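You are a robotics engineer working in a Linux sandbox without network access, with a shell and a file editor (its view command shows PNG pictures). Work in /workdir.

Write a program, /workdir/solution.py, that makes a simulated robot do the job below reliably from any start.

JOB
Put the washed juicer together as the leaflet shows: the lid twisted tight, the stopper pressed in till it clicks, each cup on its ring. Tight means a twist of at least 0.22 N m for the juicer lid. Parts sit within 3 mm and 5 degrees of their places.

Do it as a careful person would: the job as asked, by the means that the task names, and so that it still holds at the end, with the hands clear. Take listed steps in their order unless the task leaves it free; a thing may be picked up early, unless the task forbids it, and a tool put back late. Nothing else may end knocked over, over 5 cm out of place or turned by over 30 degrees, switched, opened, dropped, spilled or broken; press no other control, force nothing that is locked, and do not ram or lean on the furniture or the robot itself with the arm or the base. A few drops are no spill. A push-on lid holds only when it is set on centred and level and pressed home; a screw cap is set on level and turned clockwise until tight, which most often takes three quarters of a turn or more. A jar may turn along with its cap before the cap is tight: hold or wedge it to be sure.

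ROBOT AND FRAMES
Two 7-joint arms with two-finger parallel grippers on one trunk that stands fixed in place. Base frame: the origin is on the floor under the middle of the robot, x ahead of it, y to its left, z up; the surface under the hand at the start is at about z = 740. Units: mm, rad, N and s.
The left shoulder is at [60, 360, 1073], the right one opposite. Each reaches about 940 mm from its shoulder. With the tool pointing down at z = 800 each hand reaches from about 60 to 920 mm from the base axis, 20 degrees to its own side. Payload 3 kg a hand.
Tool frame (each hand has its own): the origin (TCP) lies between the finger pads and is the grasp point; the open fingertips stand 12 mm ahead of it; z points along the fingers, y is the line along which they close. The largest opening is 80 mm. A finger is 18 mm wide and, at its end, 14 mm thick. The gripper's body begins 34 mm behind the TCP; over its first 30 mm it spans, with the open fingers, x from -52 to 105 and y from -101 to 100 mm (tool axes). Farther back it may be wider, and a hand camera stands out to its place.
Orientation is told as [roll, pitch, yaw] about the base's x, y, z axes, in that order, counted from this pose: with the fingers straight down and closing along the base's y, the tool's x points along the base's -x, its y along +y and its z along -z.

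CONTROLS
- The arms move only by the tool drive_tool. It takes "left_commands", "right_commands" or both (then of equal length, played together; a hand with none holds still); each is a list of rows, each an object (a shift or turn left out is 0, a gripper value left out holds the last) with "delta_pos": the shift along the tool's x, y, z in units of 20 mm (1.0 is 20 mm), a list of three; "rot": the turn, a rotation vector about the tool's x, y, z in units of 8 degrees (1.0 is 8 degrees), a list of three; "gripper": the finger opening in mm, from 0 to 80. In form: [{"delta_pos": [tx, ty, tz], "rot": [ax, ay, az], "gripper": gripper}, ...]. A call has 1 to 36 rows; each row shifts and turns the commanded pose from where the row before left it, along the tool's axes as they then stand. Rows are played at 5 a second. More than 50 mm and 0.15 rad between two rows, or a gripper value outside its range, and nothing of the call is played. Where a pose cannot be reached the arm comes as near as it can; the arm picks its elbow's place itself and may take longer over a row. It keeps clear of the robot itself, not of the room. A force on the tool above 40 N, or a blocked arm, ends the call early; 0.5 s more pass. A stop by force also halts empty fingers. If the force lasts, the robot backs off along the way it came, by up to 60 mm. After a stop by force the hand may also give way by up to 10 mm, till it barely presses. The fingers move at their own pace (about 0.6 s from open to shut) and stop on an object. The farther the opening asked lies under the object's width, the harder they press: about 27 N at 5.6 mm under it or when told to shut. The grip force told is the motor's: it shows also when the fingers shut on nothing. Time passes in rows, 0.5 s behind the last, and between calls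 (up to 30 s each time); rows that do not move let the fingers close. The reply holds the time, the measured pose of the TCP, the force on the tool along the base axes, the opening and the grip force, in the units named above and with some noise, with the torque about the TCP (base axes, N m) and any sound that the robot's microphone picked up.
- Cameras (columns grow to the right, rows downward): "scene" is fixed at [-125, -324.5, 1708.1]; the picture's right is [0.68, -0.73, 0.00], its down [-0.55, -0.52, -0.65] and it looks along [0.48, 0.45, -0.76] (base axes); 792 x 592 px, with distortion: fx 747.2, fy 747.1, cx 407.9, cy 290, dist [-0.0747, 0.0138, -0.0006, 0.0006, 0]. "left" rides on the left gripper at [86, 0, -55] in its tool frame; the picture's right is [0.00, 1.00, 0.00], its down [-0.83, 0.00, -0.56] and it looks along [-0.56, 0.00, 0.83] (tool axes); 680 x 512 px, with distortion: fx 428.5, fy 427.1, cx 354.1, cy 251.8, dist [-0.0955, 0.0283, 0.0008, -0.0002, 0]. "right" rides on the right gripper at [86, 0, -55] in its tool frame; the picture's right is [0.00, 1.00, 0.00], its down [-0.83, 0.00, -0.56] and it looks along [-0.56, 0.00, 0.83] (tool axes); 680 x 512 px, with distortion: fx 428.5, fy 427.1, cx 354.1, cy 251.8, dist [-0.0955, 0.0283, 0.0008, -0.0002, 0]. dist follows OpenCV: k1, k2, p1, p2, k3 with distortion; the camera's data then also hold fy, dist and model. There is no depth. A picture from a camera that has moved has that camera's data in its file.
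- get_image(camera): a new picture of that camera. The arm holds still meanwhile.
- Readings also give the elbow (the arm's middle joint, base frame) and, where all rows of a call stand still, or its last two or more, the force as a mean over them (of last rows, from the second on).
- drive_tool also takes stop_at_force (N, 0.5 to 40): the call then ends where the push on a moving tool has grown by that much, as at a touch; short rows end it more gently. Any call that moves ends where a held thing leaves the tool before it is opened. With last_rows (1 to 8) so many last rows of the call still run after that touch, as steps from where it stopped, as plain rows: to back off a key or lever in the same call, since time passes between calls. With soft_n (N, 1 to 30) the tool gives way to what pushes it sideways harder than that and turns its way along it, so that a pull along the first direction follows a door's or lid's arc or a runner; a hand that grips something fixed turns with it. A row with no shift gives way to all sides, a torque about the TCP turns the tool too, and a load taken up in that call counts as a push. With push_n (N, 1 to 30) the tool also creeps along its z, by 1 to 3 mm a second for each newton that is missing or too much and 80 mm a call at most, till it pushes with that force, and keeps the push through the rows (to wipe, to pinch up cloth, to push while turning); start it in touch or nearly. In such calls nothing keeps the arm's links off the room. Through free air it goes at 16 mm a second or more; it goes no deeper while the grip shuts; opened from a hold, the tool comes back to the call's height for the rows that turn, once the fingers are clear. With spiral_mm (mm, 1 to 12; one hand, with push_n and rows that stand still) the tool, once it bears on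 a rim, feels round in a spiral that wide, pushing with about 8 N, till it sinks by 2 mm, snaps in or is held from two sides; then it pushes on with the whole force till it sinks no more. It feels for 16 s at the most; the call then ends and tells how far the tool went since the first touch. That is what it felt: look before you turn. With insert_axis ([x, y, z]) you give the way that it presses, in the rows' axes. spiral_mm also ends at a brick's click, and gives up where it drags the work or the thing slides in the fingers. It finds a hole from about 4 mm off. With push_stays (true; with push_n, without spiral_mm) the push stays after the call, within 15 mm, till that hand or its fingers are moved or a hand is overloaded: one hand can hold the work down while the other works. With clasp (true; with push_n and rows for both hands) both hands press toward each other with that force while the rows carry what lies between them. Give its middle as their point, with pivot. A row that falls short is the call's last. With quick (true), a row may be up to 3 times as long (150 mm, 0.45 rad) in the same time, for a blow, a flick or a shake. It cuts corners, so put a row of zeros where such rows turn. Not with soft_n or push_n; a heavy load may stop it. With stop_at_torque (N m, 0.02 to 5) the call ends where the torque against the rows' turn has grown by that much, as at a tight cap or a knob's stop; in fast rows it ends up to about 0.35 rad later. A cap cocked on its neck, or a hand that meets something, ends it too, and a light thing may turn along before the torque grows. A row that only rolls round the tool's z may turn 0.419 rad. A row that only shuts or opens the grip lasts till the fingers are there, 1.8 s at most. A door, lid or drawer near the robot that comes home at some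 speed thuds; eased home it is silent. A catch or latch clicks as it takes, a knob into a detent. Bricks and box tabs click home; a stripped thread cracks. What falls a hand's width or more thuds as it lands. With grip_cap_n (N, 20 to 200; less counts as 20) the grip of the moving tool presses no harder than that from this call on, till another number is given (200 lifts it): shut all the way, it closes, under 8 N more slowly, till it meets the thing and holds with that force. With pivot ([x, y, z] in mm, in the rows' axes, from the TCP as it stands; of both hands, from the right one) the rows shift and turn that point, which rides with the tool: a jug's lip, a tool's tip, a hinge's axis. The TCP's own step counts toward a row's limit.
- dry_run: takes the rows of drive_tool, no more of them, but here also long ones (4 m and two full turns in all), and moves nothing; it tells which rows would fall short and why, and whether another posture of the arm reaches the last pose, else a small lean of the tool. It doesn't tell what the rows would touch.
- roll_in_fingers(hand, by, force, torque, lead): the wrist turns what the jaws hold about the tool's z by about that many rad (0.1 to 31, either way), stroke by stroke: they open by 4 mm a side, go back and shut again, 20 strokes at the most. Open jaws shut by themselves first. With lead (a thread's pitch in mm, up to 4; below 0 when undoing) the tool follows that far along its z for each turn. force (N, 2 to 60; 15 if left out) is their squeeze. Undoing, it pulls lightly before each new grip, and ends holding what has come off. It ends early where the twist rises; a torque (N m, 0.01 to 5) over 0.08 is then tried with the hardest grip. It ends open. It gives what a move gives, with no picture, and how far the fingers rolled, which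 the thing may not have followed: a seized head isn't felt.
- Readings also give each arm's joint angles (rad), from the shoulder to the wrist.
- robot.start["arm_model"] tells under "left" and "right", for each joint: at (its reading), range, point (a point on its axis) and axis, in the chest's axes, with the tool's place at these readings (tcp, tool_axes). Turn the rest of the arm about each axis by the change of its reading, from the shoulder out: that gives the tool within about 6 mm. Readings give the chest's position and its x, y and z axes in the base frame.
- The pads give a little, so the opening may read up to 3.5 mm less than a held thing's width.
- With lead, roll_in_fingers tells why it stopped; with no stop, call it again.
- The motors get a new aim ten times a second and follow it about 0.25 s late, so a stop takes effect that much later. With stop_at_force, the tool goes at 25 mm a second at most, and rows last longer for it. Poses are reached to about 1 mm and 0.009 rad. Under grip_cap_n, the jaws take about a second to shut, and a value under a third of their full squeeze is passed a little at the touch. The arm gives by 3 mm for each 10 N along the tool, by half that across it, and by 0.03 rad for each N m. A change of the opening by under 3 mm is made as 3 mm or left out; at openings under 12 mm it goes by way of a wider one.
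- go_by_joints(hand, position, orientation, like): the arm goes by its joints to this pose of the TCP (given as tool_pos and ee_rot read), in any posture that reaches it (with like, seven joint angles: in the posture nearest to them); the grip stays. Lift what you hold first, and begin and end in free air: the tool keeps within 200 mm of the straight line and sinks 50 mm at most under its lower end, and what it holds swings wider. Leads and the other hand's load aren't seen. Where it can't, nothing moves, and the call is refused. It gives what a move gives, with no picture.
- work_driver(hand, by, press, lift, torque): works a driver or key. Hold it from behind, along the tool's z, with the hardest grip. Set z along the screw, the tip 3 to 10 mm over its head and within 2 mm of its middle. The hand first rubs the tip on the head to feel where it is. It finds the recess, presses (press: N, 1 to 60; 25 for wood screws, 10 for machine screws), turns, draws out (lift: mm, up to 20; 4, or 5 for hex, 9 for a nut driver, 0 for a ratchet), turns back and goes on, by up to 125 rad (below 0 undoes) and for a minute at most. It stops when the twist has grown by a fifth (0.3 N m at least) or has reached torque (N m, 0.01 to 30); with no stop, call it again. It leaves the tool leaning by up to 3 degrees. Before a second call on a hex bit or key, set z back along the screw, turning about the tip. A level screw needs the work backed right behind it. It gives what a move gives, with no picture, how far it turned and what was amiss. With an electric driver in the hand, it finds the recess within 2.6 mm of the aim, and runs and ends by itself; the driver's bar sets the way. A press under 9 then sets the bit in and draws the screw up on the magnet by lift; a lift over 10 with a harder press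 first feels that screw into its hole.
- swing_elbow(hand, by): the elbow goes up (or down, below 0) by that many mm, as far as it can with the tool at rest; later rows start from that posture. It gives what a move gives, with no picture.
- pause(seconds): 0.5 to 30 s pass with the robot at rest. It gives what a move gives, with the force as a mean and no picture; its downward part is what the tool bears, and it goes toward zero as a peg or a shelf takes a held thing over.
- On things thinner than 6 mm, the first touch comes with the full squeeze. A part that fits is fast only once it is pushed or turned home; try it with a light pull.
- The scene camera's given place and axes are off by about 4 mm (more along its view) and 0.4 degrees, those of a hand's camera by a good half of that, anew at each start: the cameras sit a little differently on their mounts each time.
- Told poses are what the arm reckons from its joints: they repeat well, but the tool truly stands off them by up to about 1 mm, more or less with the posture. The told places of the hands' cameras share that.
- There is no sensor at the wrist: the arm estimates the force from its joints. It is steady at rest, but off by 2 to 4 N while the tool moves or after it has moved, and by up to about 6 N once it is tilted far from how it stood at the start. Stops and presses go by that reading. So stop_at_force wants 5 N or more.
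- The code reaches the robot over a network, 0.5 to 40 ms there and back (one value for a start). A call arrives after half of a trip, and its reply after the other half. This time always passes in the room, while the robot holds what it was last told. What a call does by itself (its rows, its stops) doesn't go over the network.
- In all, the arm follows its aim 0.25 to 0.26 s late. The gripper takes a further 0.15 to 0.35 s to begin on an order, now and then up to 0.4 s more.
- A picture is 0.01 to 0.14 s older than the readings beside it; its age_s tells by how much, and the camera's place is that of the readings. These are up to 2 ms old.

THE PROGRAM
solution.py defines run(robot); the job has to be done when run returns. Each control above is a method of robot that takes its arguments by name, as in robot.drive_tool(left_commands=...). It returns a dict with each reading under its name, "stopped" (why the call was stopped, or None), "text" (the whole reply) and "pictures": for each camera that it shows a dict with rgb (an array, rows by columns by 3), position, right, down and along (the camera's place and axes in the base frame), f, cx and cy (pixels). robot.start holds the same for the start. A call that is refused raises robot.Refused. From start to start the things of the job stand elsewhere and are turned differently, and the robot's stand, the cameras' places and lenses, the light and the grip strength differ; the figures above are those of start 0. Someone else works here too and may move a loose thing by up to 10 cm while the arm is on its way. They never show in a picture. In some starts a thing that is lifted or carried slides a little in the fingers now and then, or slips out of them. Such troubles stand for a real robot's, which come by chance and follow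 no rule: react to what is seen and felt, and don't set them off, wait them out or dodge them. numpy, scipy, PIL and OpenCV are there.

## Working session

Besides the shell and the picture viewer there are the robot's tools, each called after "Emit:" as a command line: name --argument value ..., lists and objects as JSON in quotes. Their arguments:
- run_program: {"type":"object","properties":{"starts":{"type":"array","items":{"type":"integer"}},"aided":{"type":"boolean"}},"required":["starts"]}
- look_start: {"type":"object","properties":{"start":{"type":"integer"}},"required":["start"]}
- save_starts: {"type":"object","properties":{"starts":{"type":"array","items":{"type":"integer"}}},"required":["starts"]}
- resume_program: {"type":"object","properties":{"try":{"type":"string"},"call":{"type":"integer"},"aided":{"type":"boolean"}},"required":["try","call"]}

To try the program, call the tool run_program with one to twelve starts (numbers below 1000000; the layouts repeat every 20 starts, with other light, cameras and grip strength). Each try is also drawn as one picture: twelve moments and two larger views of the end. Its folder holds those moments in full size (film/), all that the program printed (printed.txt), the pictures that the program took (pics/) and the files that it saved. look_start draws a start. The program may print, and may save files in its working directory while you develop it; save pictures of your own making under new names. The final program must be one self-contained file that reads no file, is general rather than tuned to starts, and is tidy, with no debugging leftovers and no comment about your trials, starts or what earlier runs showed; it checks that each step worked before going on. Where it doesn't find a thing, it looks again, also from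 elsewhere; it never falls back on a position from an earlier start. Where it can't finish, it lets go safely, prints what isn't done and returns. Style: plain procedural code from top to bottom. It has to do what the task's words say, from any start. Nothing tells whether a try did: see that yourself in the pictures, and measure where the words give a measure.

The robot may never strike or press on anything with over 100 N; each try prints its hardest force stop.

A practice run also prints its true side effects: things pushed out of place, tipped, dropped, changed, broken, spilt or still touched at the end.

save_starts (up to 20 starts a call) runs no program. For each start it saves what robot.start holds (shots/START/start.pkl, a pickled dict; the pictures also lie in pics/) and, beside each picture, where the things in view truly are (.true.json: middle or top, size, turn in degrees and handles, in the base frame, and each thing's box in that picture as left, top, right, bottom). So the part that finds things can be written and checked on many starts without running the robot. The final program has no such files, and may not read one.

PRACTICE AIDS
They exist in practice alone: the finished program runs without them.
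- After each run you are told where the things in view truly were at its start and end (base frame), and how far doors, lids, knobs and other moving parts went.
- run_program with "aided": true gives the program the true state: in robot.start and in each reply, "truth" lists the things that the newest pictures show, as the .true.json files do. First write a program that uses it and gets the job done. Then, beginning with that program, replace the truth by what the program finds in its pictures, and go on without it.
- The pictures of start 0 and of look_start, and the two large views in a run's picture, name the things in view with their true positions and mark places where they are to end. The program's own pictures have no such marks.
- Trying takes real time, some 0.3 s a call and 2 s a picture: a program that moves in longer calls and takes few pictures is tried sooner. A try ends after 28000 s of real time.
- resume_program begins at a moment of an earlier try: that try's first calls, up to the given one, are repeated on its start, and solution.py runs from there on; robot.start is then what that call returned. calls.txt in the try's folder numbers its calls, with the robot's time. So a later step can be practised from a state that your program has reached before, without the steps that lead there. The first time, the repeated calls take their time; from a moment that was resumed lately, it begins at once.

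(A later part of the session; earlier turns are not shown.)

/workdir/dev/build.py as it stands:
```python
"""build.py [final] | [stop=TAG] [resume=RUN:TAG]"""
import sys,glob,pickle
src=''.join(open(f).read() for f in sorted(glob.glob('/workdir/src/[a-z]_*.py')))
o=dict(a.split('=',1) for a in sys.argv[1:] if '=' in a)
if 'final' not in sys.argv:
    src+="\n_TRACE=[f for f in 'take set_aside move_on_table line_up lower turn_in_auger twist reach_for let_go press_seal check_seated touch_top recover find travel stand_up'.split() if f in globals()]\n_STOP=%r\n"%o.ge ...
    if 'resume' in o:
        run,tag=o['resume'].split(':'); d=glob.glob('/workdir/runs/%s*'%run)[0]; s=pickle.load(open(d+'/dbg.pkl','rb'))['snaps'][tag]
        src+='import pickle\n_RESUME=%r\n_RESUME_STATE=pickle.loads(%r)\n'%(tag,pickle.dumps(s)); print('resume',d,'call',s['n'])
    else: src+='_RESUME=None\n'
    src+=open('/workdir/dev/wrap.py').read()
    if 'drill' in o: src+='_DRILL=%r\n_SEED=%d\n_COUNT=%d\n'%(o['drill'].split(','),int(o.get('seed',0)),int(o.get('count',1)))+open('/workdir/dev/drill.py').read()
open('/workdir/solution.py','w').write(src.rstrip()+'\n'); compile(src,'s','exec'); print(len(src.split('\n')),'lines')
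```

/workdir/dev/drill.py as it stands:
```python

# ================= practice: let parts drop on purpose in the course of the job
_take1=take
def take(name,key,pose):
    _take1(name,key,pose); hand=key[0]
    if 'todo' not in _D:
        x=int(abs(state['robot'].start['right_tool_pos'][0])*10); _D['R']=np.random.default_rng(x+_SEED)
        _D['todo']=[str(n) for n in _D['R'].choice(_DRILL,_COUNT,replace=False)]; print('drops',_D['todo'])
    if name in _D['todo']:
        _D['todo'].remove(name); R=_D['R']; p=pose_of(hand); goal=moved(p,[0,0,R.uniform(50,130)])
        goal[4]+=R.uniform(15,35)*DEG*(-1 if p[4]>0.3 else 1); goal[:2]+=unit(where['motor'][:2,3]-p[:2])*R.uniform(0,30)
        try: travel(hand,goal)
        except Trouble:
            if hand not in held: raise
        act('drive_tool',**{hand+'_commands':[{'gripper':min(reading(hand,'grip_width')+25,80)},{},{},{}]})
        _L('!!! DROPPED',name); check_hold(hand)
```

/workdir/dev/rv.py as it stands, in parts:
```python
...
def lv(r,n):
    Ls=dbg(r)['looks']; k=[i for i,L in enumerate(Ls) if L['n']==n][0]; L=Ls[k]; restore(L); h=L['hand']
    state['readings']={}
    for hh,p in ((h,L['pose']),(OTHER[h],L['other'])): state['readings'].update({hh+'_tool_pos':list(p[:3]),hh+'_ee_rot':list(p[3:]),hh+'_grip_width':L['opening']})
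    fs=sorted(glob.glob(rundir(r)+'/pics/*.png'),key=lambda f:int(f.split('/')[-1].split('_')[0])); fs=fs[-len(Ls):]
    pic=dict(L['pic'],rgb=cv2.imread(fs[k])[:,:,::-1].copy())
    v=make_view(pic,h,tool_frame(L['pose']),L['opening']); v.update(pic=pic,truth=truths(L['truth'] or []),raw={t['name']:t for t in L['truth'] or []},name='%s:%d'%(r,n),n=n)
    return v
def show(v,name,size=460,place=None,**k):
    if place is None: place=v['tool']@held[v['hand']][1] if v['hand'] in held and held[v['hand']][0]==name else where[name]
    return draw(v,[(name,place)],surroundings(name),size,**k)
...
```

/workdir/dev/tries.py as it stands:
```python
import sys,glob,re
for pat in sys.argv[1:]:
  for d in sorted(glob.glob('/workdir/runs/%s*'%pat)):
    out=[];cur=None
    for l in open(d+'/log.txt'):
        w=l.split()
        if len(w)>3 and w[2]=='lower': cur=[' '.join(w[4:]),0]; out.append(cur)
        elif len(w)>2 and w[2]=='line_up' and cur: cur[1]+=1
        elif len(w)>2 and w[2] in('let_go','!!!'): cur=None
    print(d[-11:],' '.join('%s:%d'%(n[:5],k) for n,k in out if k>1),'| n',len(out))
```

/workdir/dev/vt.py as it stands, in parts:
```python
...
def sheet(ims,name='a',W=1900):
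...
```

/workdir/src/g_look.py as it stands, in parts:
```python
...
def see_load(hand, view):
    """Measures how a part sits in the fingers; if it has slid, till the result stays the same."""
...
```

```bash
cd /workdir/dev && awk '$1>=822 && $1<=836' ../runs/028_start66/log.txt | cut -c1-170; for r in ../runs/03[13]*; do grep -A1 -E "line_up .* cup" $r/log.txt | grep fit | cut -c1-140 | sed "s|^|${r##*/} |"; done; cat > t42.py <<'E'
from rv import *
ims=[]
for a in sys.argv[2:]:
    r,n=a.split(':'); v=lv(r,int(n)); h=v['hand']; name=sys.argv[1]
    ims.append(show(v,name,600)); see_load(h,v); ims.append(show(v,name,600))
sheet(ims,W=1900)
E
python t42.py "juice cup" 028_start66:831
```

```text
 822 1069.6      . l 10 [429.5, 237.9, 803.2] [-0.1, 54.9, -0.3] F [2.0, -0.9, -1.0] Tz 0.03 w 79.9 0.0 el 33 stops so far: 1, the hardest at 40 N
 823 1069.6    fit juice cup q 0.50 moved [-0.6, 0.1, 1.4] yaw 0.0 tilt 0.0 ERR [-2.3, 1.8, 1.4] yaw 0.0 truetilt 0 age 0
 824 1070.5      . l 1 [428.5, 237.4, 803.5] [0.0, 54.9, -0.2] F [2.2, -0.5, -1.4] Tz 0.04 w 79.9 0.0 el 33 stops so far: 1, the hardest at 40 N
 825 1071.2      . l 1 [429.2, 238.3, 802.3] [-0.1, 54.9, -0.2] F [2.5, -0.2, -1.0] Tz 0.04 w 79.9 0.0 el 32 stops so far: 1, the hardest at 40 N
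 826 1073.3      . l 3 [428.8, 237.7, 802.5] [0.5, 55.3, 0.2] F [1.6, 0.3, -2.2] Tz 0.1 w 57.8 37.0 el 32 stops so far: 1, the hardest at 40 N
 827 1074.4      . l 3 [428.1, 238.1, 833.2] [0.0, 55.0, -0.1] F [2.3, -0.3, -1.0] Tz 0.09 w 57.8 37.3 el 30 stops so far: 1, the hardest at 40 N
 827 1074.4 travel left
 829 1078.5      . l 15 [537.9, 138.2, 943.5] [-0.4, 55.2, 75.1] F [-0.3, 0.2, -1.5] Tz 0.11 w 57.8 36.7 el 13 stops so far: 1, the hardest at 40 N
 830 1079.6      . l 3 [538.0, 137.2, 839.1] [0.1, 54.8, 75.8] F [0.7, -2.1, -1.6] Tz 0.06 w 57.8 36.9 el 25 stops so far: 1, the hardest at 40 N
 830 1079.6 line_up left juice cup
 831 1079.6    fit juice cup q 0.77 moved [-1.0, 1.1, 2.7] yaw -0.0 tilt 1.7 ERR [-1.9, -2.4, 2.2] yaw 0.0 truetilt 0 age 0
 831 1079.6    fit motor q 0.30 moved [0.7, -0.8, 1.9] yaw 0.0 tilt 0.0 ERR [-2.2, -1.7, 1.9] yaw -0.5 truetilt 0 age 0
 831 1079.6 lower left juice cup
 832 1080.7      . l 1 [539.3, 135.6, 837.4] [-0.4, 56.8, 75.3] F [0.7, -0.3, -3.0] Tz 0.16 w 57.8 37.1 el 27 stops so far: 1, the hardest at 40 N
 833 1081.5      . l 1 [540.6, 137.6, 835.3] [0.3, 56.1, 75.8] F [0.7, 0.1, -1.5] Tz 0.2 w 57.8 37.3 el 26 stops so far: 1, the hardest at 40 N
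 834 1083.2      . l 6 [539.6, 136.4, 810.0] [-0.1, 56.6, 75.5] F [0.2, 0.5, -1.1] Tz 0.29 w 57.8 36.6 el 29 stops so far: 1, the hardest at 40 N
 835 1085.9      . l 11 [525.7, 84.7, 810.7] [-0.2, 56.6, 75.4] F [-0.2, 1.1, -0.4] Tz 0.19 w 57.8 36.4 el 38 stops so far: 1, the hardest at 40 N
 835 1085.9 line_up left juice cup
 836 1085.9    fit juice cup q 0.59 moved [0.1, 0.1, 0.6] yaw -0.0 tilt 0.3 ERR [-2.3, -2.4, 2.4] yaw 0.0 truetilt 1 age 0
 836 1085.9    fit motor q 0.18 moved [-0.8, 0.7, -0.2] yaw -0.0 tilt 0.0 ERR [-3.0, -1.1, -0.2] yaw -0.5 truetilt 0 age 0
031_start61  592  727.0    fit pulp cup q 0.64 moved [-0.1, -0.1, -0.7] yaw -0.0 tilt 0.2 ERR [-0.7, -0.4, -0.8] yaw 0.0 truetilt 0 age 0
031_start61  597  733.4    fit pulp cup q 0.31 moved [-0.2, -0.1, -0.1] yaw 0.0 tilt 0.4 ERR [-0.7, -0.3, -0.7] yaw 0.0 truetilt 1 age 0
031_start61  622  769.8    fit juice cup q 0.46 moved [0.0, 0.3, -0.2] yaw 0.0 tilt 0.8 ERR [0.3, -0.2, 0.1] yaw 0.0 truetilt 1 age 0
031_start61  627  776.2    fit juice cup q 0.65 moved [0.1, -0.1, 0.0] yaw 0.0 tilt 0.2 ERR [-0.0, 0.0, 0.2] yaw 0.0 truetilt 0 age 0
031_start66  672  818.0    fit pulp cup q 0.76 moved [0.5, -0.3, -0.2] yaw 0.0 tilt 0.2 ERR [0.3, -0.4, -0.2] yaw 0.0 truetilt 0 age 0
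031_start66  677  824.2    fit pulp cup q 0.46 moved [-0.1, 0.1, -0.0] yaw -0.0 tilt 0.2 ERR [0.6, -0.0, -0.1] yaw 0.0 truetilt 0 age 0
031_start66  790  972.5    fit juice cup q 0.77 moved [-0.2, 0.4, -0.9] yaw -0.0 tilt 0.7 ERR [-1.1, 0.1, -0.0] yaw 0.0 truetilt 0 age 0
031_start66  795  978.9    fit juice cup q 0.69 moved [0.0, -0.0, 0.1] yaw 0.0 tilt 0.2 ERR [-1.1, 0.7, -0.7] yaw 0.0 truetilt 0 age 0
031_start72  737  973.5    fit pulp cup q 0.76 moved [0.2, -0.2, -0.5] yaw 0.0 tilt 0.4 ERR [-0.4, 0.0, -0.6] yaw 0.0 truetilt 1 age 0
031_start72  742  979.8    fit pulp cup q 0.51 moved [0.1, -0.1, -0.0] yaw -0.0 tilt 0.2 ERR [0.4, -0.8, -0.6] yaw 0.0 truetilt 0 age 0
031_start72  773 1027.4    fit juice cup q 0.85 moved [0.0, 0.2, -0.5] yaw -0.0 tilt 0.4 ERR [-0.3, -0.0, -0.6] yaw 0.0 truetilt 0 age 0
031_start72  778 1034.0    fit juice cup q 0.77 moved [-0.0, 0.0, 0.1] yaw -0.0 tilt 0.2 ERR [-0.4, -0.5, -0.1] yaw 0.0 truetilt 0 age 0
033_start105  616  749.9    fit pulp cup q 0.78 moved [-0.6, -0.3, -0.5] yaw -0.0 tilt 0.4 ERR [0.2, -0.0, -0.0] yaw 0.0 truetilt 0 age 0
033_start105  621  756.5    fit pulp cup q 0.55 moved [-0.1, -0.0, -0.1] yaw -0.0 tilt 0.1 ERR [0.2, -0.4, -0.4] yaw 0.0 truetilt 0 age 0
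033_start105  747  928.1    fit juice cup q 0.79 moved [0.1, 0.2, -0.6] yaw 0.0 tilt 0.1 ERR [-0.4, 0.2, -0.7] yaw 0.0 truetilt 0 age 0
033_start105  752  934.2    fit juice cup q 0.71 moved [-0.0, -0.0, 0.2] yaw 0.0 tilt 0.2 ERR [0.8, 1.0, -0.7] yaw 0.0 truetilt 0 age 0
033_start106  572  697.6    fit pulp cup q 0.73 moved [-0.9, -0.2, -0.0] yaw 0.0 tilt 0.2 ERR [-0.1, 0.1, 0.1] yaw 0.0 truetilt 0 age 0
033_start106  577  704.0    fit pulp cup q 0.56 moved [-0.1, -0.1, -0.3] yaw -0.0 tilt 0.2 ERR [0.1, -0.9, -0.6] yaw 0.0 truetilt 0 age 0
033_start106  608  747.6    fit juice cup q 0.75 moved [-0.3, 0.4, -0.3] yaw -0.0 tilt 0.3 ERR [0.8, 0.5, -0.2] yaw 0.0 truetilt 0 age 0
033_start106  613  754.1    fit juice cup q 0.48 moved [0.0, -0.1, 0.1] yaw 0.0 tilt 0.3 ERR [0.6, 1.1, -0.2] yaw 0.0 truetilt 1 age 0
033_start107  570  701.3    fit pulp cup q 0.74 moved [-0.1, -0.3, -0.4] yaw -0.0 tilt 0.4 ERR [-0.1, -0.8, -0.4] yaw 0.0 truetilt 0 age 0
033_start107  575  707.8    fit pulp cup q 0.48 moved [-0.1, 0.1, -0.1] yaw -0.0 tilt 0.3 ERR [-0.5, 0.1, -0.7] yaw 0.0 truetilt 0 age 0
033_start107  607  750.2    fit juice cup q 0.34 moved [4.2, -7.9, -10.9] yaw 0.0 tilt 7.8 ERR [0.1, 1.3, 10.6] yaw 0.0 truetilt 5 age 0
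033_start107  643  795.9    fit juice cup q 0.69 moved [0.0, 0.3, -0.4] yaw 0.0 tilt 0.4 ERR [0.3, -0.3, -0.9] yaw 0.0 truetilt 0 age 0
033_start107  648  802.6    fit juice cup q 0.53 moved [-0.0, -0.1, 0.1] yaw 0.0 tilt 0.3 ERR [0.5, 0.1, -0.2] yaw 0.0 truetilt 0 age 0
033_start110  656  790.4    fit pulp cup q 0.75 moved [0.0, -0.1, -0.4] yaw -0.0 tilt 0.2 ERR [0.4, -1.2, -0.4] yaw 0.0 truetilt 0 age 0
033_start110  661  796.5    fit pulp cup q 0.53 moved [-0.2, 0.3, 0.1] yaw 0.0 tilt 0.2 ERR [0.0, -0.4, -0.2] yaw 0.0 truetilt 0 age 0
033_start110  692  838.4    fit juice cup q 0.77 moved [-0.2, 0.2, -0.4] yaw 0.0 tilt 0.2 ERR [0.5, -0.2, -0.7] yaw 0.0 truetilt 0 age 0
033_start110  695  843.3    fit juice cup q 0.71 moved [-0.0, 0.0, 0.1] yaw 0.0 tilt 0.2 ERR [0.4, -0.4, 0.1] yaw 0.0 truetilt 0 age 0
033_start112  713  871.2    fit pulp cup q 0.76 moved [-0.2, -0.1, -0.4] yaw 0.0 tilt 0.3 ERR [0.9, -0.1, -0.2] yaw 0.0 truetilt 0 age 0
033_start112  718  877.6    fit pulp cup q 0.49 moved [-0.0, -0.1, -0.1] yaw -0.0 tilt 0.2 ERR [0.3, -0.7, 0.1] yaw 0.0 truetilt 0 age 0
033_start112  752  927.2    fit juice cup q 0.66 moved [-0.6, 0.0, -0.5] yaw 0.0 tilt 0.5 ERR [0.4, -0.0, -0.6] yaw 0.0 truetilt 0 age 0
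033_start112  757  933.7    fit juice cup q 0.74 moved [0.1, -0.1, 0.1] yaw -0.0 tilt 0.4 ERR [0.1, 0.4, -0.5] yaw 0.0 truetilt 1 age 0
```

View /workdir/pics/a.png

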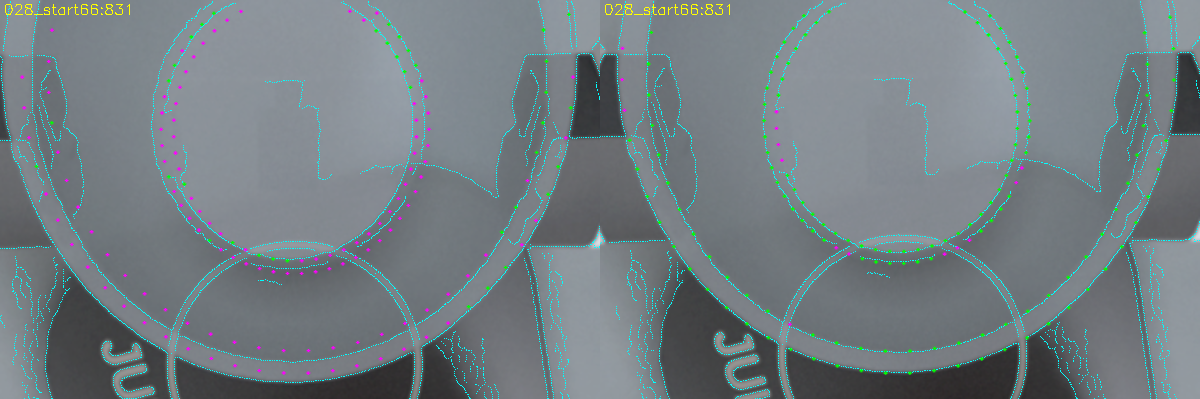

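```bash
cd /workdir && python dev/build.py && cat > dev/rep.sh <<'E'
#!/bin/bash
cd /workdir; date
for r in runs/$1_start*; do echo "== $r ey $(grep -E '\. l ' $r/log.txt | grep -oE ' ey -?[0-9]+' | awk '{print $2}' | sort -n | tail -1)"; grep -E '!!!|leant|dry run' $r/log.txt | cut -c1-170; done; cd dev; python tries.py $1
E
chmod +x dev/rep.sh
```

```text
1835 lines
```

Emit:
run_program --starts '[123,121,122,124,128,129,131,133]' --aided true

```text
start 123: the program ran to its end; ended at 720 s after 575 calls; force stops 0; side effects: none; picture: runs/034_start123/film.png
truly, at the start (base frame, mm): juicer motor middle [518.0, 47.0, 803.0], turned -88.0 degrees; juicer bowl middle [594.0, 347.0, 765.0], turned -85.0 degrees; shaft seal middle [317.0, 69.0, 746.0], turned -78.0 degrees; sweeper cage middle [412.0, 297.0, 767.0], turned -90.0 degrees; juice strainer middle [455.0, 407.0, 772.0], turned 174.0 degrees; juicer auger middle [476.0, -349.0, 777.0], turned -97.0 degrees; feed hopper middle [642.0, -343.0, 762.0], turned -63.0 degrees; food pusher middle [480.0, -261.0, 784.0], turned 22.0 degrees; pulp gate middle [741.0, -212.0, 756.0], turned 28.0 degrees; juice cup middle [563.0, 513.0, 778.0], turned 70.0 degrees; pulp cup middle [606.0, -157.0, 778.0], turned -52.0 degrees; juicer lid middle [333.0, -154.0, 787.0], turned 96.0 degrees; spout stopper middle [625.0, 106.0, 752.0], turned 138.0 degrees; juicer leaflet middle [806.0, 56.0, 873.0], turned -91.0 degrees; stopper block middle [385.0, 50.0, 749.0], turned -90.0 degrees
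truly, at the end (base frame, mm): juicer motor middle [518.0, 47.0, 803.0], turned -88.0 degrees; juicer bowl middle [513.0, 50.0, 860.0], turned -89.0 degrees; sweeper cage middle [517.0, 48.0, 866.0], turned -149.0 degrees; juice strainer middle [517.0, 48.0, 871.0], turned 99.0 degrees; juicer auger middle [517.0, 47.0, 885.0], turned -94.0 degrees; feed hopper middle [517.0, 47.0, 980.0], turned -106.0 degrees; food pusher middle [517.0, 47.0, 972.0], turned 24.0 degrees; pulp gate middle [519.0, -35.0, 864.0], turned 91.0 degrees; juice cup middle [514.0, 147.0, 785.0], turned -169.0 degrees; pulp cup middle [521.0, -52.0, 785.0], turned -80.0 degrees; juicer lid middle [517.0, 47.0, 922.0], turned -84.0 degrees; spout stopper middle [515.0, 135.0, 865.0], turned -174.0 degrees
The juicer is put together.
calls 575 looks 86 cpu 133

start 121: the program ran to its end; ended at 740 s after 590 calls; force stops 0; side effects: none; picture: runs/034_start121/film.png
truly, at the start (base frame, mm): juicer motor middle [536.0, 108.0, 803.0], turned -98.0 degrees; juicer bowl middle [690.0, 415.0, 765.0], turned -118.0 degrees; shaft seal middle [336.0, -111.0, 746.0], turned 107.0 degrees; sweeper cage middle [341.0, 234.0, 767.0], turned -150.0 degrees; juice strainer middle [450.0, 390.0, 772.0], turned -52.0 degrees; juicer auger middle [302.0, 119.0, 777.0], turned 89.0 degrees; feed hopper middle [498.0, -328.0, 762.0], turned -68.0 degrees; food pusher middle [308.0, 36.0, 784.0], turned 18.0 degrees; pulp gate middle [468.0, 292.0, 756.0], turned 54.0 degrees; juice cup middle [449.0, 518.0, 778.0], turned -92.0 degrees; pulp cup middle [463.0, -203.0, 778.0], turned -43.0 degrees; juicer lid middle [612.0, -135.0, 787.0], turned 104.0 degrees; spout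 stopper middle [374.0, -253.0, 752.0], turned 101.0 degrees; juicer leaflet middle [802.0, 22.0, 873.0], turned -90.0 degrees; stopper block middle [385.0, 100.0, 749.0], turned -90.0 degrees
truly, at the end (base frame, mm): juicer motor middle [536.0, 108.0, 803.0], turned -98.0 degrees; juicer bowl middle [532.0, 111.0, 860.0], turned -99.0 degrees; sweeper cage middle [536.0, 107.0, 866.0], turned 152.0 degrees; juice strainer middle [536.0, 108.0, 871.0], turned -16.0 degrees; juicer auger middle [536.0, 107.0, 885.0], turned 81.0 degrees; feed hopper middle [535.0, 108.0, 980.0], turned -136.0 degrees; food pusher middle [535.0, 107.0, 971.0], turned 9.0 degrees; pulp gate middle [522.0, 27.0, 864.0], turned -100.0 degrees; juice cup middle [551.0, 207.0, 785.0], turned 35.0 degrees; pulp cup middle [522.0, 10.0, 785.0], turned -112.0 degrees; juicer lid middle [536.0, 108.0, 922.0], turned -85.0 degrees; spout stopper middle [549.0, 195.0, 865.0], turned 31.0 degrees
Trouble: the strainer is not where it was
The juicer is put together.
calls 590 looks 88 cpu 124

start 122: the program ran to its end; ended at 288 s after 147 calls; force stops 0; side effects: none; picture: runs/034_start122/film.png
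truly, at the start (base frame, mm): juicer motor middle [661.0, 61.0, 803.0], turned -88.0 degrees; juicer bowl middle [713.0, 341.0, 765.0], turned -68.0 degrees; shaft seal middle [776.0, 51.0, 746.0], turned 7.0 degrees; sweeper cage middle [507.0, 174.0, 767.0], turned -168.0 degrees; juice strainer middle [529.0, 413.0, 772.0], turned 52.0 degrees; juicer auger middle [491.0, -35.0, 777.0], turned -101.0 degrees; feed hopper middle [749.0, -386.0, 762.0], turned 112.0 degrees; food pusher middle [521.0, -369.0, 784.0], turned 93.0 degrees; pulp gate middle [561.0, -33.0, 756.0], turned 149.0 degrees; juice cup middle [716.0, 512.0, 778.0], turned 43.0 degrees; pulp cup middle [598.0, -304.0, 778.0], turned 178.0 degrees; juicer lid middle [661.0, -165.0, 787.0], turned -105.0 degrees; spout stopper middle [529.0, -175.0, 752.0], turned -39.0 degrees; stopper block middle [535.0, 50.0, 749.0], turned -90.0 degrees
truly, at the end (base frame, mm): juicer motor middle [661.0, 61.0, 803.0], turned -88.0 degrees; juicer bowl middle [658.0, 64.0, 860.0], turned -88.0 degrees; shaft seal middle [766.0, 53.0, 746.0], turned 16.0 degrees; sweeper cage middle [507.0, 174.0, 767.0], turned -168.0 degrees; juicer auger middle [491.0, -35.0, 777.0], turned -101.0 degrees; feed hopper middle [749.0, -386.0, 762.0], turned 112.0 degrees; food pusher middle [521.0, -369.0, 784.0], turned 93.0 degrees; pulp gate middle [561.0, -33.0, 756.0], turned 149.0 degrees; juice cup middle [716.0, 512.0, 778.0], turned 43.0 degrees; pulp cup middle [598.0, -304.0, 778.0], turned 178.0 degrees; juicer lid middle [661.0, -165.0, 787.0], turned -105.0 degrees; spout stopper middle [529.0, -175.0, 752.0], turned -39.0 degrees
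Trouble: the bowl is not where it was
Trouble: the seal is not in the left hand
Trouble: no hand can get at the seal
Trouble: no hand can get at the seal
Trouble: no hand can get at the seal
Trouble: no hand can get at the seal
Trouble: no hand can get at the seal
Trouble: no hand can get at the seal
Trouble: no hand can get at the seal
Not done: seal, cage, strainer, auger, lid, gate, stopper, hopper, pusher, pulp cup, juice cup
calls 147 looks 30 cpu 191

start 124: the program ran to its end; ended at 1013 s after 780 calls; force stops 0; side effects: none; picture: runs/034_start124/film.png
truly, at the start (base frame, mm): juicer motor middle [557.0, 13.0, 803.0], turned -91.0 degrees; juicer bowl middle [644.0, 290.0, 765.0], turned -80.0 degrees; shaft seal middle [343.0, -13.0, 746.0], turned -55.0 degrees; sweeper cage middle [499.0, 253.0, 767.0], turned 69.0 degrees; juice strainer middle [480.0, 406.0, 772.0], turned 130.0 degrees; juicer auger middle [413.0, -139.0, 777.0], turned -95.0 degrees; feed hopper middle [624.0, -442.0, 762.0], turned -54.0 degrees; food pusher middle [415.0, -221.0, 784.0], turned -75.0 degrees; pulp gate middle [441.0, 125.0, 756.0], turned 94.0 degrees; juice cup middle [792.0, 436.0, 778.0], turned 165.0 degrees; pulp cup middle [450.0, -375.0, 778.0], turned 176.0 degrees; juicer lid middle [592.0, -271.0, 787.0], turned 84.0 degrees; spout stopper middle [595.0, -171.0, 752.0], turned 141.0 degrees; stopper block middle [435.0, 0.0, 749.0], turned -90.0 degrees; juicer leaflet middle [832.0, -56.0, 873.0], turned -78.0 degrees
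truly, at the end (base frame, mm): juicer motor middle [557.0, 13.0, 803.0], turned -91.0 degrees; juicer bowl middle [553.0, 16.0, 860.0], turned -92.0 degrees; sweeper cage middle [557.0, 13.0, 866.0], turned 21.0 degrees; juice strainer middle [556.0, 13.0, 871.0], turned 82.0 degrees; juicer auger middle [557.0, 13.0, 885.0], turned -95.0 degrees; feed hopper middle [556.0, 13.0, 980.0], turned -55.0 degrees; food pusher middle [556.0, 13.0, 971.0], turned 63.0 degrees; pulp gate middle [555.0, -69.0, 864.0], turned -92.0 degrees; juice cup middle [557.0, 112.0, 785.0], turned -1.0 degrees; pulp cup middle [556.0, -87.0, 785.0], turned 103.0 degrees; juicer lid middle [557.0, 13.0, 922.0], turned -97.0 degrees; spout stopper middle [560.0, 101.0, 865.0], turned -70.0 degrees
Trouble: the pusher is not in the right hand
Trouble: the pusher is not to be seen
The juicer is put together.
calls 780 looks 127 cpu 211

start 128: the program ran to its end; ended at 746 s after 593 calls; force stops 0; side effects: none; picture: runs/034_start128/film.png
truly, at the start (base frame, mm): juicer motor middle [655.0, 97.0, 803.0], turned -88.0 degrees; juicer bowl middle [821.0, 393.0, 765.0], turned 0.0 degrees; shaft seal middle [479.0, 172.0, 746.0], turned -111.0 degrees; sweeper cage middle [538.0, 336.0, 767.0], turned -156.0 degrees; juice strainer middle [409.0, 536.0, 772.0], turned 94.0 degrees; juicer auger middle [489.0, -52.0, 777.0], turned 144.0 degrees; feed hopper middle [670.0, -340.0, 762.0], turned -155.0 degrees; food pusher middle [531.0, -148.0, 784.0], turned -12.0 degrees; pulp gate middle [415.0, 186.0, 756.0], turned -77.0 degrees; juice cup middle [542.0, 489.0, 778.0], turned 154.0 degrees; pulp cup middle [512.0, -338.0, 778.0], turned 75.0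 degrees; juicer lid middle [653.0, -164.0, 787.0], turned 78.0 degrees; spout stopper middle [539.0, 43.0, 752.0], turned -1.0 degrees; stopper block middle [485.0, 100.0, 749.0], turned -90.0 degrees
truly, at the end (base frame, mm): juicer motor middle [655.0, 97.0, 803.0], turned -88.0 degrees; juicer bowl middle [651.0, 100.0, 860.0], turned -90.0 degrees; sweeper cage middle [654.0, 97.0, 866.0], turned 175.0 degrees; juice strainer middle [655.0, 97.0, 871.0], turned 63.0 degrees; juicer auger middle [655.0, 97.0, 885.0], turned 147.0 degrees; pulp gate middle [654.0, 15.0, 864.0], turned -91.0 degrees; juice cup middle [653.0, 197.0, 785.0], turned -85.0 degrees; pulp cup middle [657.0, -3.0, 785.0], turned 2.0 degrees; juicer lid middle [655.0, 97.0, 922.0], turned -102.0 degrees; spout stopper middle [655.0, 186.0, 865.0], turned -120.0 degrees
Trouble: the strainer is not where it was
The juicer is put together.
calls 593 looks 88 cpu 130

start 129: the program ran to its end; ended at 712 s after 561 calls; force stops 0; side effects: none; picture: runs/034_start129/film.png
truly, at the start (base frame, mm): juicer motor middle [697.0, 72.0, 803.0], turned -76.0 degrees; juicer bowl middle [831.0, 360.0, 765.0], turned 114.0 degrees; shaft seal middle [468.0, 16.0, 746.0], turned -164.0 degrees; sweeper cage middle [568.0, 375.0, 767.0], turned 175.0 degrees; juice strainer middle [459.0, 152.0, 772.0], turned -151.0 degrees; juicer auger middle [536.0, -112.0, 777.0], turned -163.0 degrees; feed hopper middle [861.0, -346.0, 762.0], turned 118.0 degrees; food pusher middle [504.0, -245.0, 784.0], turned 131.0 degrees; pulp gate middle [545.0, 207.0, 756.0], turned 97.0 degrees; juice cup middle [644.0, 495.0, 778.0], turned 156.0 degrees; pulp cup middle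 [608.0, -332.0, 778.0], turned 34.0 degrees; juicer lid middle [678.0, -171.0, 787.0], turned 2.0 degrees; spout stopper middle [662.0, 264.0, 752.0], turned 1.0 degrees; stopper block middle [535.0, 50.0, 749.0], turned -90.0 degrees
truly, at the end (base frame, mm): juicer motor middle [697.0, 72.0, 803.0], turned -76.0 degrees; juicer bowl middle [693.0, 74.0, 860.0], turned -76.0 degrees; sweeper cage middle [696.0, 73.0, 866.0], turned -140.0 degrees; juice strainer middle [696.0, 73.0, 871.0], turned -61.0 degrees; juicer auger middle [697.0, 72.0, 885.0], turned -141.0 degrees; feed hopper middle [697.0, 72.0, 980.0], turned -179.0 degrees; food pusher middle [696.0, 72.0, 971.0], turned 142.0 degrees; pulp gate middle [716.0, -7.0, 864.0], turned 104.0 degrees; juice cup middle [672.0, 168.0, 785.0], turned -55.0 degrees; pulp cup middle [721.0, -24.0, 785.0], turned -101.0 degrees; juicer lid middle [697.0, 73.0, 922.0], turned -163.0 degrees; spout stopper middle [675.0, 158.0, 865.0], turned 1.0 degrees
The juicer is put together.
calls 561 looks 79 cpu 122

start 131: the program ran to its end; ended at 828 s after 664 calls; force stops 0; side effects: none; picture: runs/034_start131/film.png
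truly, at the start (base frame, mm): juicer motor middle [568.0, 36.0, 803.0], turned -91.0 degrees; juicer bowl middle [581.0, 318.0, 765.0], turned -72.0 degrees; shaft seal middle [372.0, 114.0, 746.0], turned 92.0 degrees; sweeper cage middle [395.0, 245.0, 767.0], turned -93.0 degrees; juice strainer middle [377.0, 491.0, 772.0], turned -93.0 degrees; juicer auger middle [370.0, -208.0, 777.0], turned 86.0 degrees; feed hopper middle [678.0, -346.0, 762.0], turned 167.0 degrees; food pusher middle [466.0, -181.0, 784.0], turned 32.0 degrees; pulp gate middle [665.0, 122.0, 756.0], turned -126.0 degrees; juice cup middle [497.0, 517.0, 778.0], turned 13.0 degrees; pulp cup middle [497.0, -353.0, 778.0], turned 30.0 degrees; juicer lid middle [619.0, -187.0, 787.0], turned -101.0 degrees; spout stopper middle [411.0, -33.0, 752.0], turned -171.0 degrees; juicer leaflet middle [813.0, 125.0, 873.0], turned -84.0 degrees; stopper block middle [435.0, 50.0, 749.0], turned -90.0 degrees
truly, at the end (base frame, mm): juicer motor middle [568.0, 36.0, 803.0], turned -91.0 degrees; juicer bowl middle [564.0, 38.0, 860.0], turned -90.0 degrees; sweeper cage middle [567.0, 36.0, 866.0], turned -138.0 degrees; juice strainer middle [568.0, 36.0, 871.0], turned -169.0 degrees; juicer auger middle [568.0, 36.0, 885.0], turned 88.0 degrees; feed hopper middle [568.0, 36.0, 981.0], turned -149.0 degrees; food pusher middle [568.0, 36.0, 972.0], turned 77.0 degrees; pulp gate middle [568.0, -46.0, 864.0], turned -90.0 degrees; juice cup middle [570.0, 135.0, 785.0], turned 147.0 degrees; pulp cup middle [566.0, -65.0, 785.0], turned -46.0 degrees; juicer lid middle [568.0, 36.0, 923.0], turned 86.0 degrees; spout stopper middle [567.0, 124.0, 865.0], turned -140.0 degrees
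Trouble: the pusher is not in the right hand
The juicer is put together.
calls 664 looks 97 cpu 155

start 133: the program ran to its end; ended at 794 s after 626 calls; force stops 0; side effects: none; picture: runs/034_start133/film.png
truly, at the start (base frame, mm): juicer motor middle [520.0, 0.0, 803.0], turned -90.0 degrees; juicer bowl middle [691.0, 329.0, 765.0], turned -174.0 degrees; shaft seal middle [323.0, 257.0, 746.0], turned -173.0 degrees; sweeper cage middle [483.0, 238.0, 767.0], turned -130.0 degrees; juice strainer middle [372.0, 415.0, 772.0], turned 128.0 degrees; juicer auger middle [339.0, 78.0, 777.0], turned 115.0 degrees; feed hopper middle [500.0, -383.0, 762.0], turned 110.0 degrees; food pusher middle [648.0, -377.0, 784.0], turned -26.0 degrees; pulp gate middle [304.0, 153.0, 756.0], turned -103.0 degrees; juice cup middle [504.0, 364.0, 778.0], turned -119.0 degrees; pulp cup middle [368.0, -144.0, 778.0], turned 175.0 degrees; juicer lid middle [526.0, -244.0, 787.0], turned -167.0 degrees; spout stopper middle [617.0, -74.0, 752.0], turned 102.0 degrees; stopper block middle [385.0, 0.0, 749.0], turned -90.0 degrees; juicer leaflet middle [773.0, 33.0, 873.0], turned -92.0 degrees
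truly, at the end (base frame, mm): juicer motor middle [520.0, 0.0, 803.0], turned -90.0 degrees; juicer bowl middle [516.0, 3.0, 860.0], turned -92.0 degrees; sweeper cage middle [520.0, -1.0, 866.0], turned -178.0 degrees; juice strainer middle [520.0, 0.0, 871.0], turned 66.0 degrees; juicer auger middle [520.0, -1.0, 885.0], turned 92.0 degrees; feed hopper middle [519.0, 0.0, 980.0], turned 168.0 degrees; food pusher middle [519.0, 0.0, 971.0], turned 18.0 degrees; pulp gate middle [516.0, -83.0, 864.0], turned 88.0 degrees; juice cup middle [521.0, 100.0, 785.0], turned -44.0 degrees; pulp cup middle [520.0, -100.0, 785.0], turned 146.0 degrees; juicer lid middle [520.0, 0.0, 922.0], turned -4.0 degrees; spout stopper middle [523.0, 88.0, 865.0], turned -121.0 degrees
Trouble: the lid is not where it was
The juicer is put together.
calls 626 looks 90 cpu 135
```

```bash
/workdir/dev/rep.sh 034
```

```text
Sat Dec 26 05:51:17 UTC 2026
== runs/034_start121 ey 431
 166  206.3 !!! reach_for the strainer is not where it was
== runs/034_start122 ey 416
  67   95.0 !!! reach_for the bowl is not where it was
 126  195.8 !!! travel the seal is not in the left hand
 140  212.2 !!! move_on_table no hand can get at the seal
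 141  227.4 !!! move_on_table no hand can get at the seal
 142  238.9 !!! move_on_table no hand can get at the seal
 143  252.6 !!! move_on_table no hand can get at the seal
 143  252.6 !!! move_on_table no hand can get at the seal
 143  252.6 !!! move_on_table no hand can get at the seal
 143  252.6 !!! move_on_table no hand can get at the seal
== runs/034_start123 ey 402
== runs/034_start124 ey 375
 464  575.9 !!! travel the pusher is not in the right hand
 546  700.5 !!! find the pusher is not to be seen
== runs/034_start128 ey 452
 169  213.2 !!! reach_for the strainer is not where it was
== runs/034_start129 ey 416
 460  571.6    dry run refused left [696.1, 72.8, 1109.5, 0.0, 0.0, 0.2] left hand would fall short: row 2 (row 2: the arm would meet the other arm; short by 12.0 mm and 
== runs/034_start131 ey 409
 491  596.1 !!! travel the pusher is not in the right hand
== runs/034_start133 ey 395
 287  352.6 !!! reach_for the lid is not where it was
34_start121  | n 12
34_start122  | n 1
34_start123  | n 12
34_start124  | n 12
34_start128 stopp:2 | n 12
34_start129  | n 12
34_start131  | n 12
34_start133 gate:3 | n 12
```

```bash
cd /workdir && awk '$1>=112 && $1<=141' runs/034_start122/log.txt | cut -c1-175; cat dev/t30.py; cat dev/t31.py
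```

```text
 112  179.3      . l 13 [776.4, 50.1, 933.9] [0.4, 0.0, -210.1] F [-1.9, -2.3, 0.3] Tz -0.06 w 54.4 0.0 el 61 ey 292 q13 [0.05, 0.71]  
 113  180.5      . l 0 [777.2, 50.1, 934.5] [0.5, 0.0, -210.1] F [-0.7, -0.8, 0.3] Tz -0.12 w 54.4 0.0 el 39 ey 275 q13 [0.16, 0.46] J 
 114  181.7      . l 3 [775.8, 50.0, 833.3] [-0.1, -0.2, -210.1] F [-0.5, -1.0, 1.6] Tz -0.12 w 54.4 0.0 el 42 ey 272 q13 [0.17, 0.43]  
 115  181.7    fit seal q 0.82 moved [-1.7, 0.4, 0.2] yaw 0.0 tilt 0.0 ERR [-1.1, -0.5, 0.2] yaw 0.0 truetilt 0 age 0
 116  183.7      . l 3 [775.7, 50.7, 802.3] [0.0, 0.3, -210.0] F [-1.2, -1.4, 2.3] Tz 0.05 w 54.4 0.0 el 43 ey 272 q13 [0.17, 0.42]  
 117  186.4      . l 9 [775.1, 50.7, 759.3] [0.2, 0.0, -210.1] F [2.2, -1.9, 1.4] Tz 0.13 w 54.4 0.1 el 38 ey 266 q13 [0.19, 0.4]  stopped in row 9 (left hand): the force on t
 118  186.4    fit seal q 0.45 moved [0.5, 0.2, 1.0] yaw 0.0 tilt 0.0 ERR [-0.5, -0.3, 1.0] yaw 0.0 truetilt 0 age 0
 119  187.4      . l 1 [775.2, 50.8, 758.8] [0.0, -0.1, -209.9] F [1.4, -0.3, 3.8] Tz 0.07 w 54.4 0.1 el 38 ey 265 q13 [0.2, 0.4]  
 120  188.2      . l 1 [774.8, 50.7, 758.3] [0.1, -0.2, -209.9] F [1.8, -0.3, 3.6] Tz 0.06 w 54.4 0.0 el 37 ey 265 q13 [0.2, 0.4]  
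 121  189.8      . l 3 [775.2, 50.2, 757.5] [-0.1, 0.0, -210.1] F [0.3, -1.4, 1.8] Tz 0.15 w 33.6 4.8 el 38 ey 265 q13 [0.2, 0.4]  
 122  190.9      . l 3 [774.9, 50.6, 787.9] [-0.2, 0.1, -209.6] F [-0.4, -2.0, -1.1] Tz 0.02 w 33.6 5.1 el 42 ey 270 q13 [0.18, 0.41]  
 122  190.9 travel left
 124  192.3      . l 4 [775.1, 51.5, 918.0] [-0.2, 0.1, -209.6] F [-1.2, 0.2, -0.6] Tz -0.15 w 33.6 3.9 el 42 ey 277 q13 [0.15, 0.46]  
 125  193.7      . l 15 [757.4, 52.3, 917.9] [-0.1, 0.0, -175.9] F [0.1, -1.2, 1.5] Tz 0.04 w 32.4 0.1 el 42 ey 279 q13 [0.18, 0.38]  heard: thud | stopped in row 5 (left hand
 126  195.8 !!! travel the seal is not in the left hand
 126  195.8 recover
 127  198.9      . l 5 [757.3, 52.3, 978.8] [-0.1, 0.0, -176.0] F [-0.8, -1.3, -0.2] Tz -0.06 w 32.4 0.1 el 38 ey 279 q13 [0.18, 0.4]  
 127  198.9 find seal
 128  200.5      . l 1 [757.4, 52.6, 978.5] [-0.1, 0.0, -176.0] F [-0.9, -1.3, -0.3] Tz -0.07 w 79.6 0.0 el 38 ey 279 q13 [0.18, 0.4]  
 128  200.5 travel left
 130  204.7      . l 18 [654.8, 154.7, 978.0] [0.1, -9.9, -44.6] F [0.5, -1.4, 1.7] Tz -0.16 w 79.6 0.0 el 9 ey 317 q13 [0.2, 0.12]  
 131  205.4      . l 1 [656.5, 154.5, 940.9] [0.1, -10.1, -45.2] F [-2.3, -0.9, 2.7] Tz -0.12 w 79.6 0.0 el 12 ey 314 q13 [0.2, 0.12]  
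 132  205.4 travel left
 134  207.6      . l 7 [612.7, 53.3, 940.3] [-0.1, -9.7, 0.2] F [0.1, -0.2, 0.7] Tz -0.03 w 79.6 0.1 el 4 ey 266 q13 [0.56, -0.04]  
 135  208.9      . l 0 [612.8, 53.1, 940.5] [0.0, -9.9, -0.1] F [0.8, 0.1, -0.7] Tz 0.02 w 79.6 0.0 el 26 ey 291 q13 [0.26, 0.26] J 
 136  208.9 travel left
 138  211.1      . l 7 [656.5, -48.1, 939.9] [0.2, -9.5, 45.3] F [-2.0, 0.0, 1.4] Tz -0.17 w 79.6 0.2 el 13 ey 217 q13 [0.55, 0.11]  
 139  212.2      . l 0 [656.6, -48.5, 939.2] [0.1, -9.6, 45.1] F [-0.4, 0.1, 0.6] Tz -0.15 w 79.6 0.1 el 39 ey 237 q13 [0.39, 0.33] J 
 140  212.2    search seal q 0.57 [768.9, 50.3] ERR [2.9, -2.7, -0.7] yaw 0.0 truetilt 0 age 0
 140  212.2    fallen seal q 0.37 tilt 179 ERR [3.1, -3.0, 1.5] yaw 0.0 truetilt 0 age 0 spots [[623.0, -41.0], [615.0, -53.0], [779.0, 47.0], [771.0, 35.0]] cpu 3
 140  212.2 move_on_table seal
 140  212.2 !!! move_on_table no hand can get at the seal
 140  212.2 recover
 141  227.4      . l 5 [656.5, -48.5, 1000.1] [0.1, -9.5, 45.1] F [-1.1, -1.8, -1.3] Tz -0.2 w 79.6 0.1 el 35 ey 241 q13 [0.39, 0.34]  
 141  227.4 move_on_table seal
 141  227.4 !!! move_on_table no hand can get at the seal
 141  227.4 recover
"""top view of the scene at a snapshot: t30.py RUN:TAG ..."""
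from rv import *
def topview(name=None,size=520):
    im=np.full((size,int(size*1.5),3),255,np.uint8); k=size/800
    def px(p): return np.stack([(650-p[...,1])*k,(1050-p[...,0])*k],-1).astype(np.int32)
    for n,P in scene():
        sk=carry(P,SHAPES[n]['skin']); sk=sk[sk[:,2]<TABLE+(30 if n=='leaflet' else 999)]
        for q in px(sk): cv2.circle(im,tuple(map(int,q)),0,(0,0,255) if n==name else (90,90,90),-1)
    cv2.polylines(im,[px(state['table'])],True,(0,180,0))
    return im
if __name__=='__main__':
    ims=[]
    for a in sys.argv[1:]:
        r,tag=a.split(':'); restore(dbg(r)['snaps'][tag]); ims.append(topview('gate')); print(where['gate'].round(2))
    cv2.imwrite('/workdir/pics/a.png',np.hstack(ims))
from rv import *
import time
for a in sys.argv[1:]:
    r,tag=a.split(':'); restore(dbg(r)['snaps'][tag]); t=time.time()
    print(a,'spare',spare_take('gate',where['gate'],scene('gate'))[:2])
    try: h,f,l=plan_to_shove('gate'); print(h,f[:3].round(),(f[3:]/DEG).round(),l[:3].round(),time.time()-t)
    except Trouble as e: print(e,time.time()-t)
```

```bash
cd /workdir && awk '$1>=460 && $1<=660' runs/034_start124/log.txt | grep -v '     \. ' | grep -v travel | cut -c1-260
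```

```text
 464  575.9 recover
 465  578.8 find pusher
 477  588.1    search pusher q 0.17 [418.2, -325.8] ERR [8.2, -28.8, 20.1] yaw 0.0 truetilt 84 age 0
 477  588.1    fallen pusher q 0.54 tilt 83 ERR [1.0, -1.5, -1.7] yaw 0.0 truetilt 84 age 0 spots [[257.0, -164.0], [413.0, -308.0], [245.0, -196.0], [281.0, -140.0]] cpu 8
 490  607.4    search pusher q 0.17 [395.0, -289.2] ERR [-15.0, 7.8, 19.7] yaw 0.0 truetilt 84 age 0
 490  607.4    fallen pusher q 0.57 tilt 84 ERR [0.7, -1.0, 0.2] yaw 0.0 truetilt 84 age 0 spots [[411.0, -299.0]] cpu 3
 490  607.4 move_on_table pusher
 490  607.4 take pusher ('right', (24, 38, 0, 0), -70, 0, 0)
 490  607.4 reach_for pusher right
 496  618.2    fit pusher q 0.64 moved [-1.1, -0.7, -1.6] yaw 0.0 tilt 83.7 ERR [-0.4, -1.6, -0.8] yaw 0.0 truetilt 84 age 0
 499  622.6    fit pusher q 0.57 moved [0.7, 0.0, 4.4] yaw 0.0 tilt 85.6 ERR [-0.0, -1.7, 2.2] yaw 0.0 truetilt 84 age 0
 503  627.6 set_aside right
 512  651.5 let_go right
 514  654.9 find pusher
 525  663.6    search pusher q 0.17 [375.1, -190.2] ERR [-27.9, -6.2, 20.1] yaw 0.0 truetilt 84 age 0
 525  663.6    fallen pusher q 0.36 tilt 113 ERR [-211.9, 33.6, 3.9] yaw 0.0 truetilt 84 age 0 spots [[242.0, -144.0], [210.0, -156.0], [266.0, -120.0], [218.0, -120.0]] cpu 8
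 546  700.5    search pusher q 0.11 [217.6, -125.4] ERR [-185.4, 58.6, 20.0] yaw 0.0 truetilt 84 age 0
 546  700.5    fallen pusher q 0.17 tilt 85 ERR [-192.0, 36.4, -0.3] yaw 0.0 truetilt 84 age 0 spots [[191.0, -150.0]] cpu 2
 546  700.5 !!! find the pusher is not to be seen
 546  700.5 recover
 547  706.4 find pusher
 557  714.8    search pusher q 0.18 [371.0, -176.5] ERR [-32.0, 7.5, 20.0] yaw 0.0 truetilt 84 age 0
 557  714.8    fallen pusher q 0.32 tilt 112 ERR [-212.4, 31.3, 2.5] yaw 0.0 truetilt 84 age 0 spots [[246.0, -144.0], [210.0, -148.0], [270.0, -120.0], [526.0, -92.0]] cpu 9
 618  778.5    search pusher q 0.11 [379.5, -180.8] ERR [-23.5, 3.2, 20.1] yaw 0.0 truetilt 84 age 0
 618  778.5    fallen pusher q 0.60 tilt 83 ERR [0.8, -0.4, -0.2] yaw 0.0 truetilt 84 age 0 spots [[402.0, -180.0], [522.0, 120.0], [982.0, 504.0], [546.0, 144.0]] cpu 13
 633  812.1    search pusher q 0.16 [375.5, -188.4] ERR [-27.5, -4.4, 19.6] yaw 0.0 truetilt 84 age 0
 633  812.1    fallen pusher q 0.58 tilt 85 ERR [0.2, -0.8, 0.4] yaw 0.0 truetilt 84 age 0 spots [[404.0, -184.0]] cpu 3
 633  812.1 move_on_table pusher
 633  812.1 take pusher ('right', (76, 28, 6, 0), -55, 0, 0)
 633  812.1 reach_for pusher right
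 639  820.4    fit pusher q 0.62 moved [0.0, -0.2, -0.6] yaw -0.0 tilt 84.4 ERR [0.2, -0.6, 0.3] yaw 0.0 truetilt 84 age 0
 642  824.8    fit pusher q 0.61 moved [1.4, 1.4, -2.3] yaw -0.0 tilt 83.2 ERR [1.6, 0.1, -1.1] yaw 0.0 truetilt 84 age 0
 646  829.4 set_aside right
 655  842.2    fit pusher q 0.37 moved [0.2, 0.3, -0.5] yaw -0.0 tilt 0.6 ERR [1.1, 1.0, 0.5] yaw 0.0 truetilt 2 age 0
 660  848.8 let_go right
```

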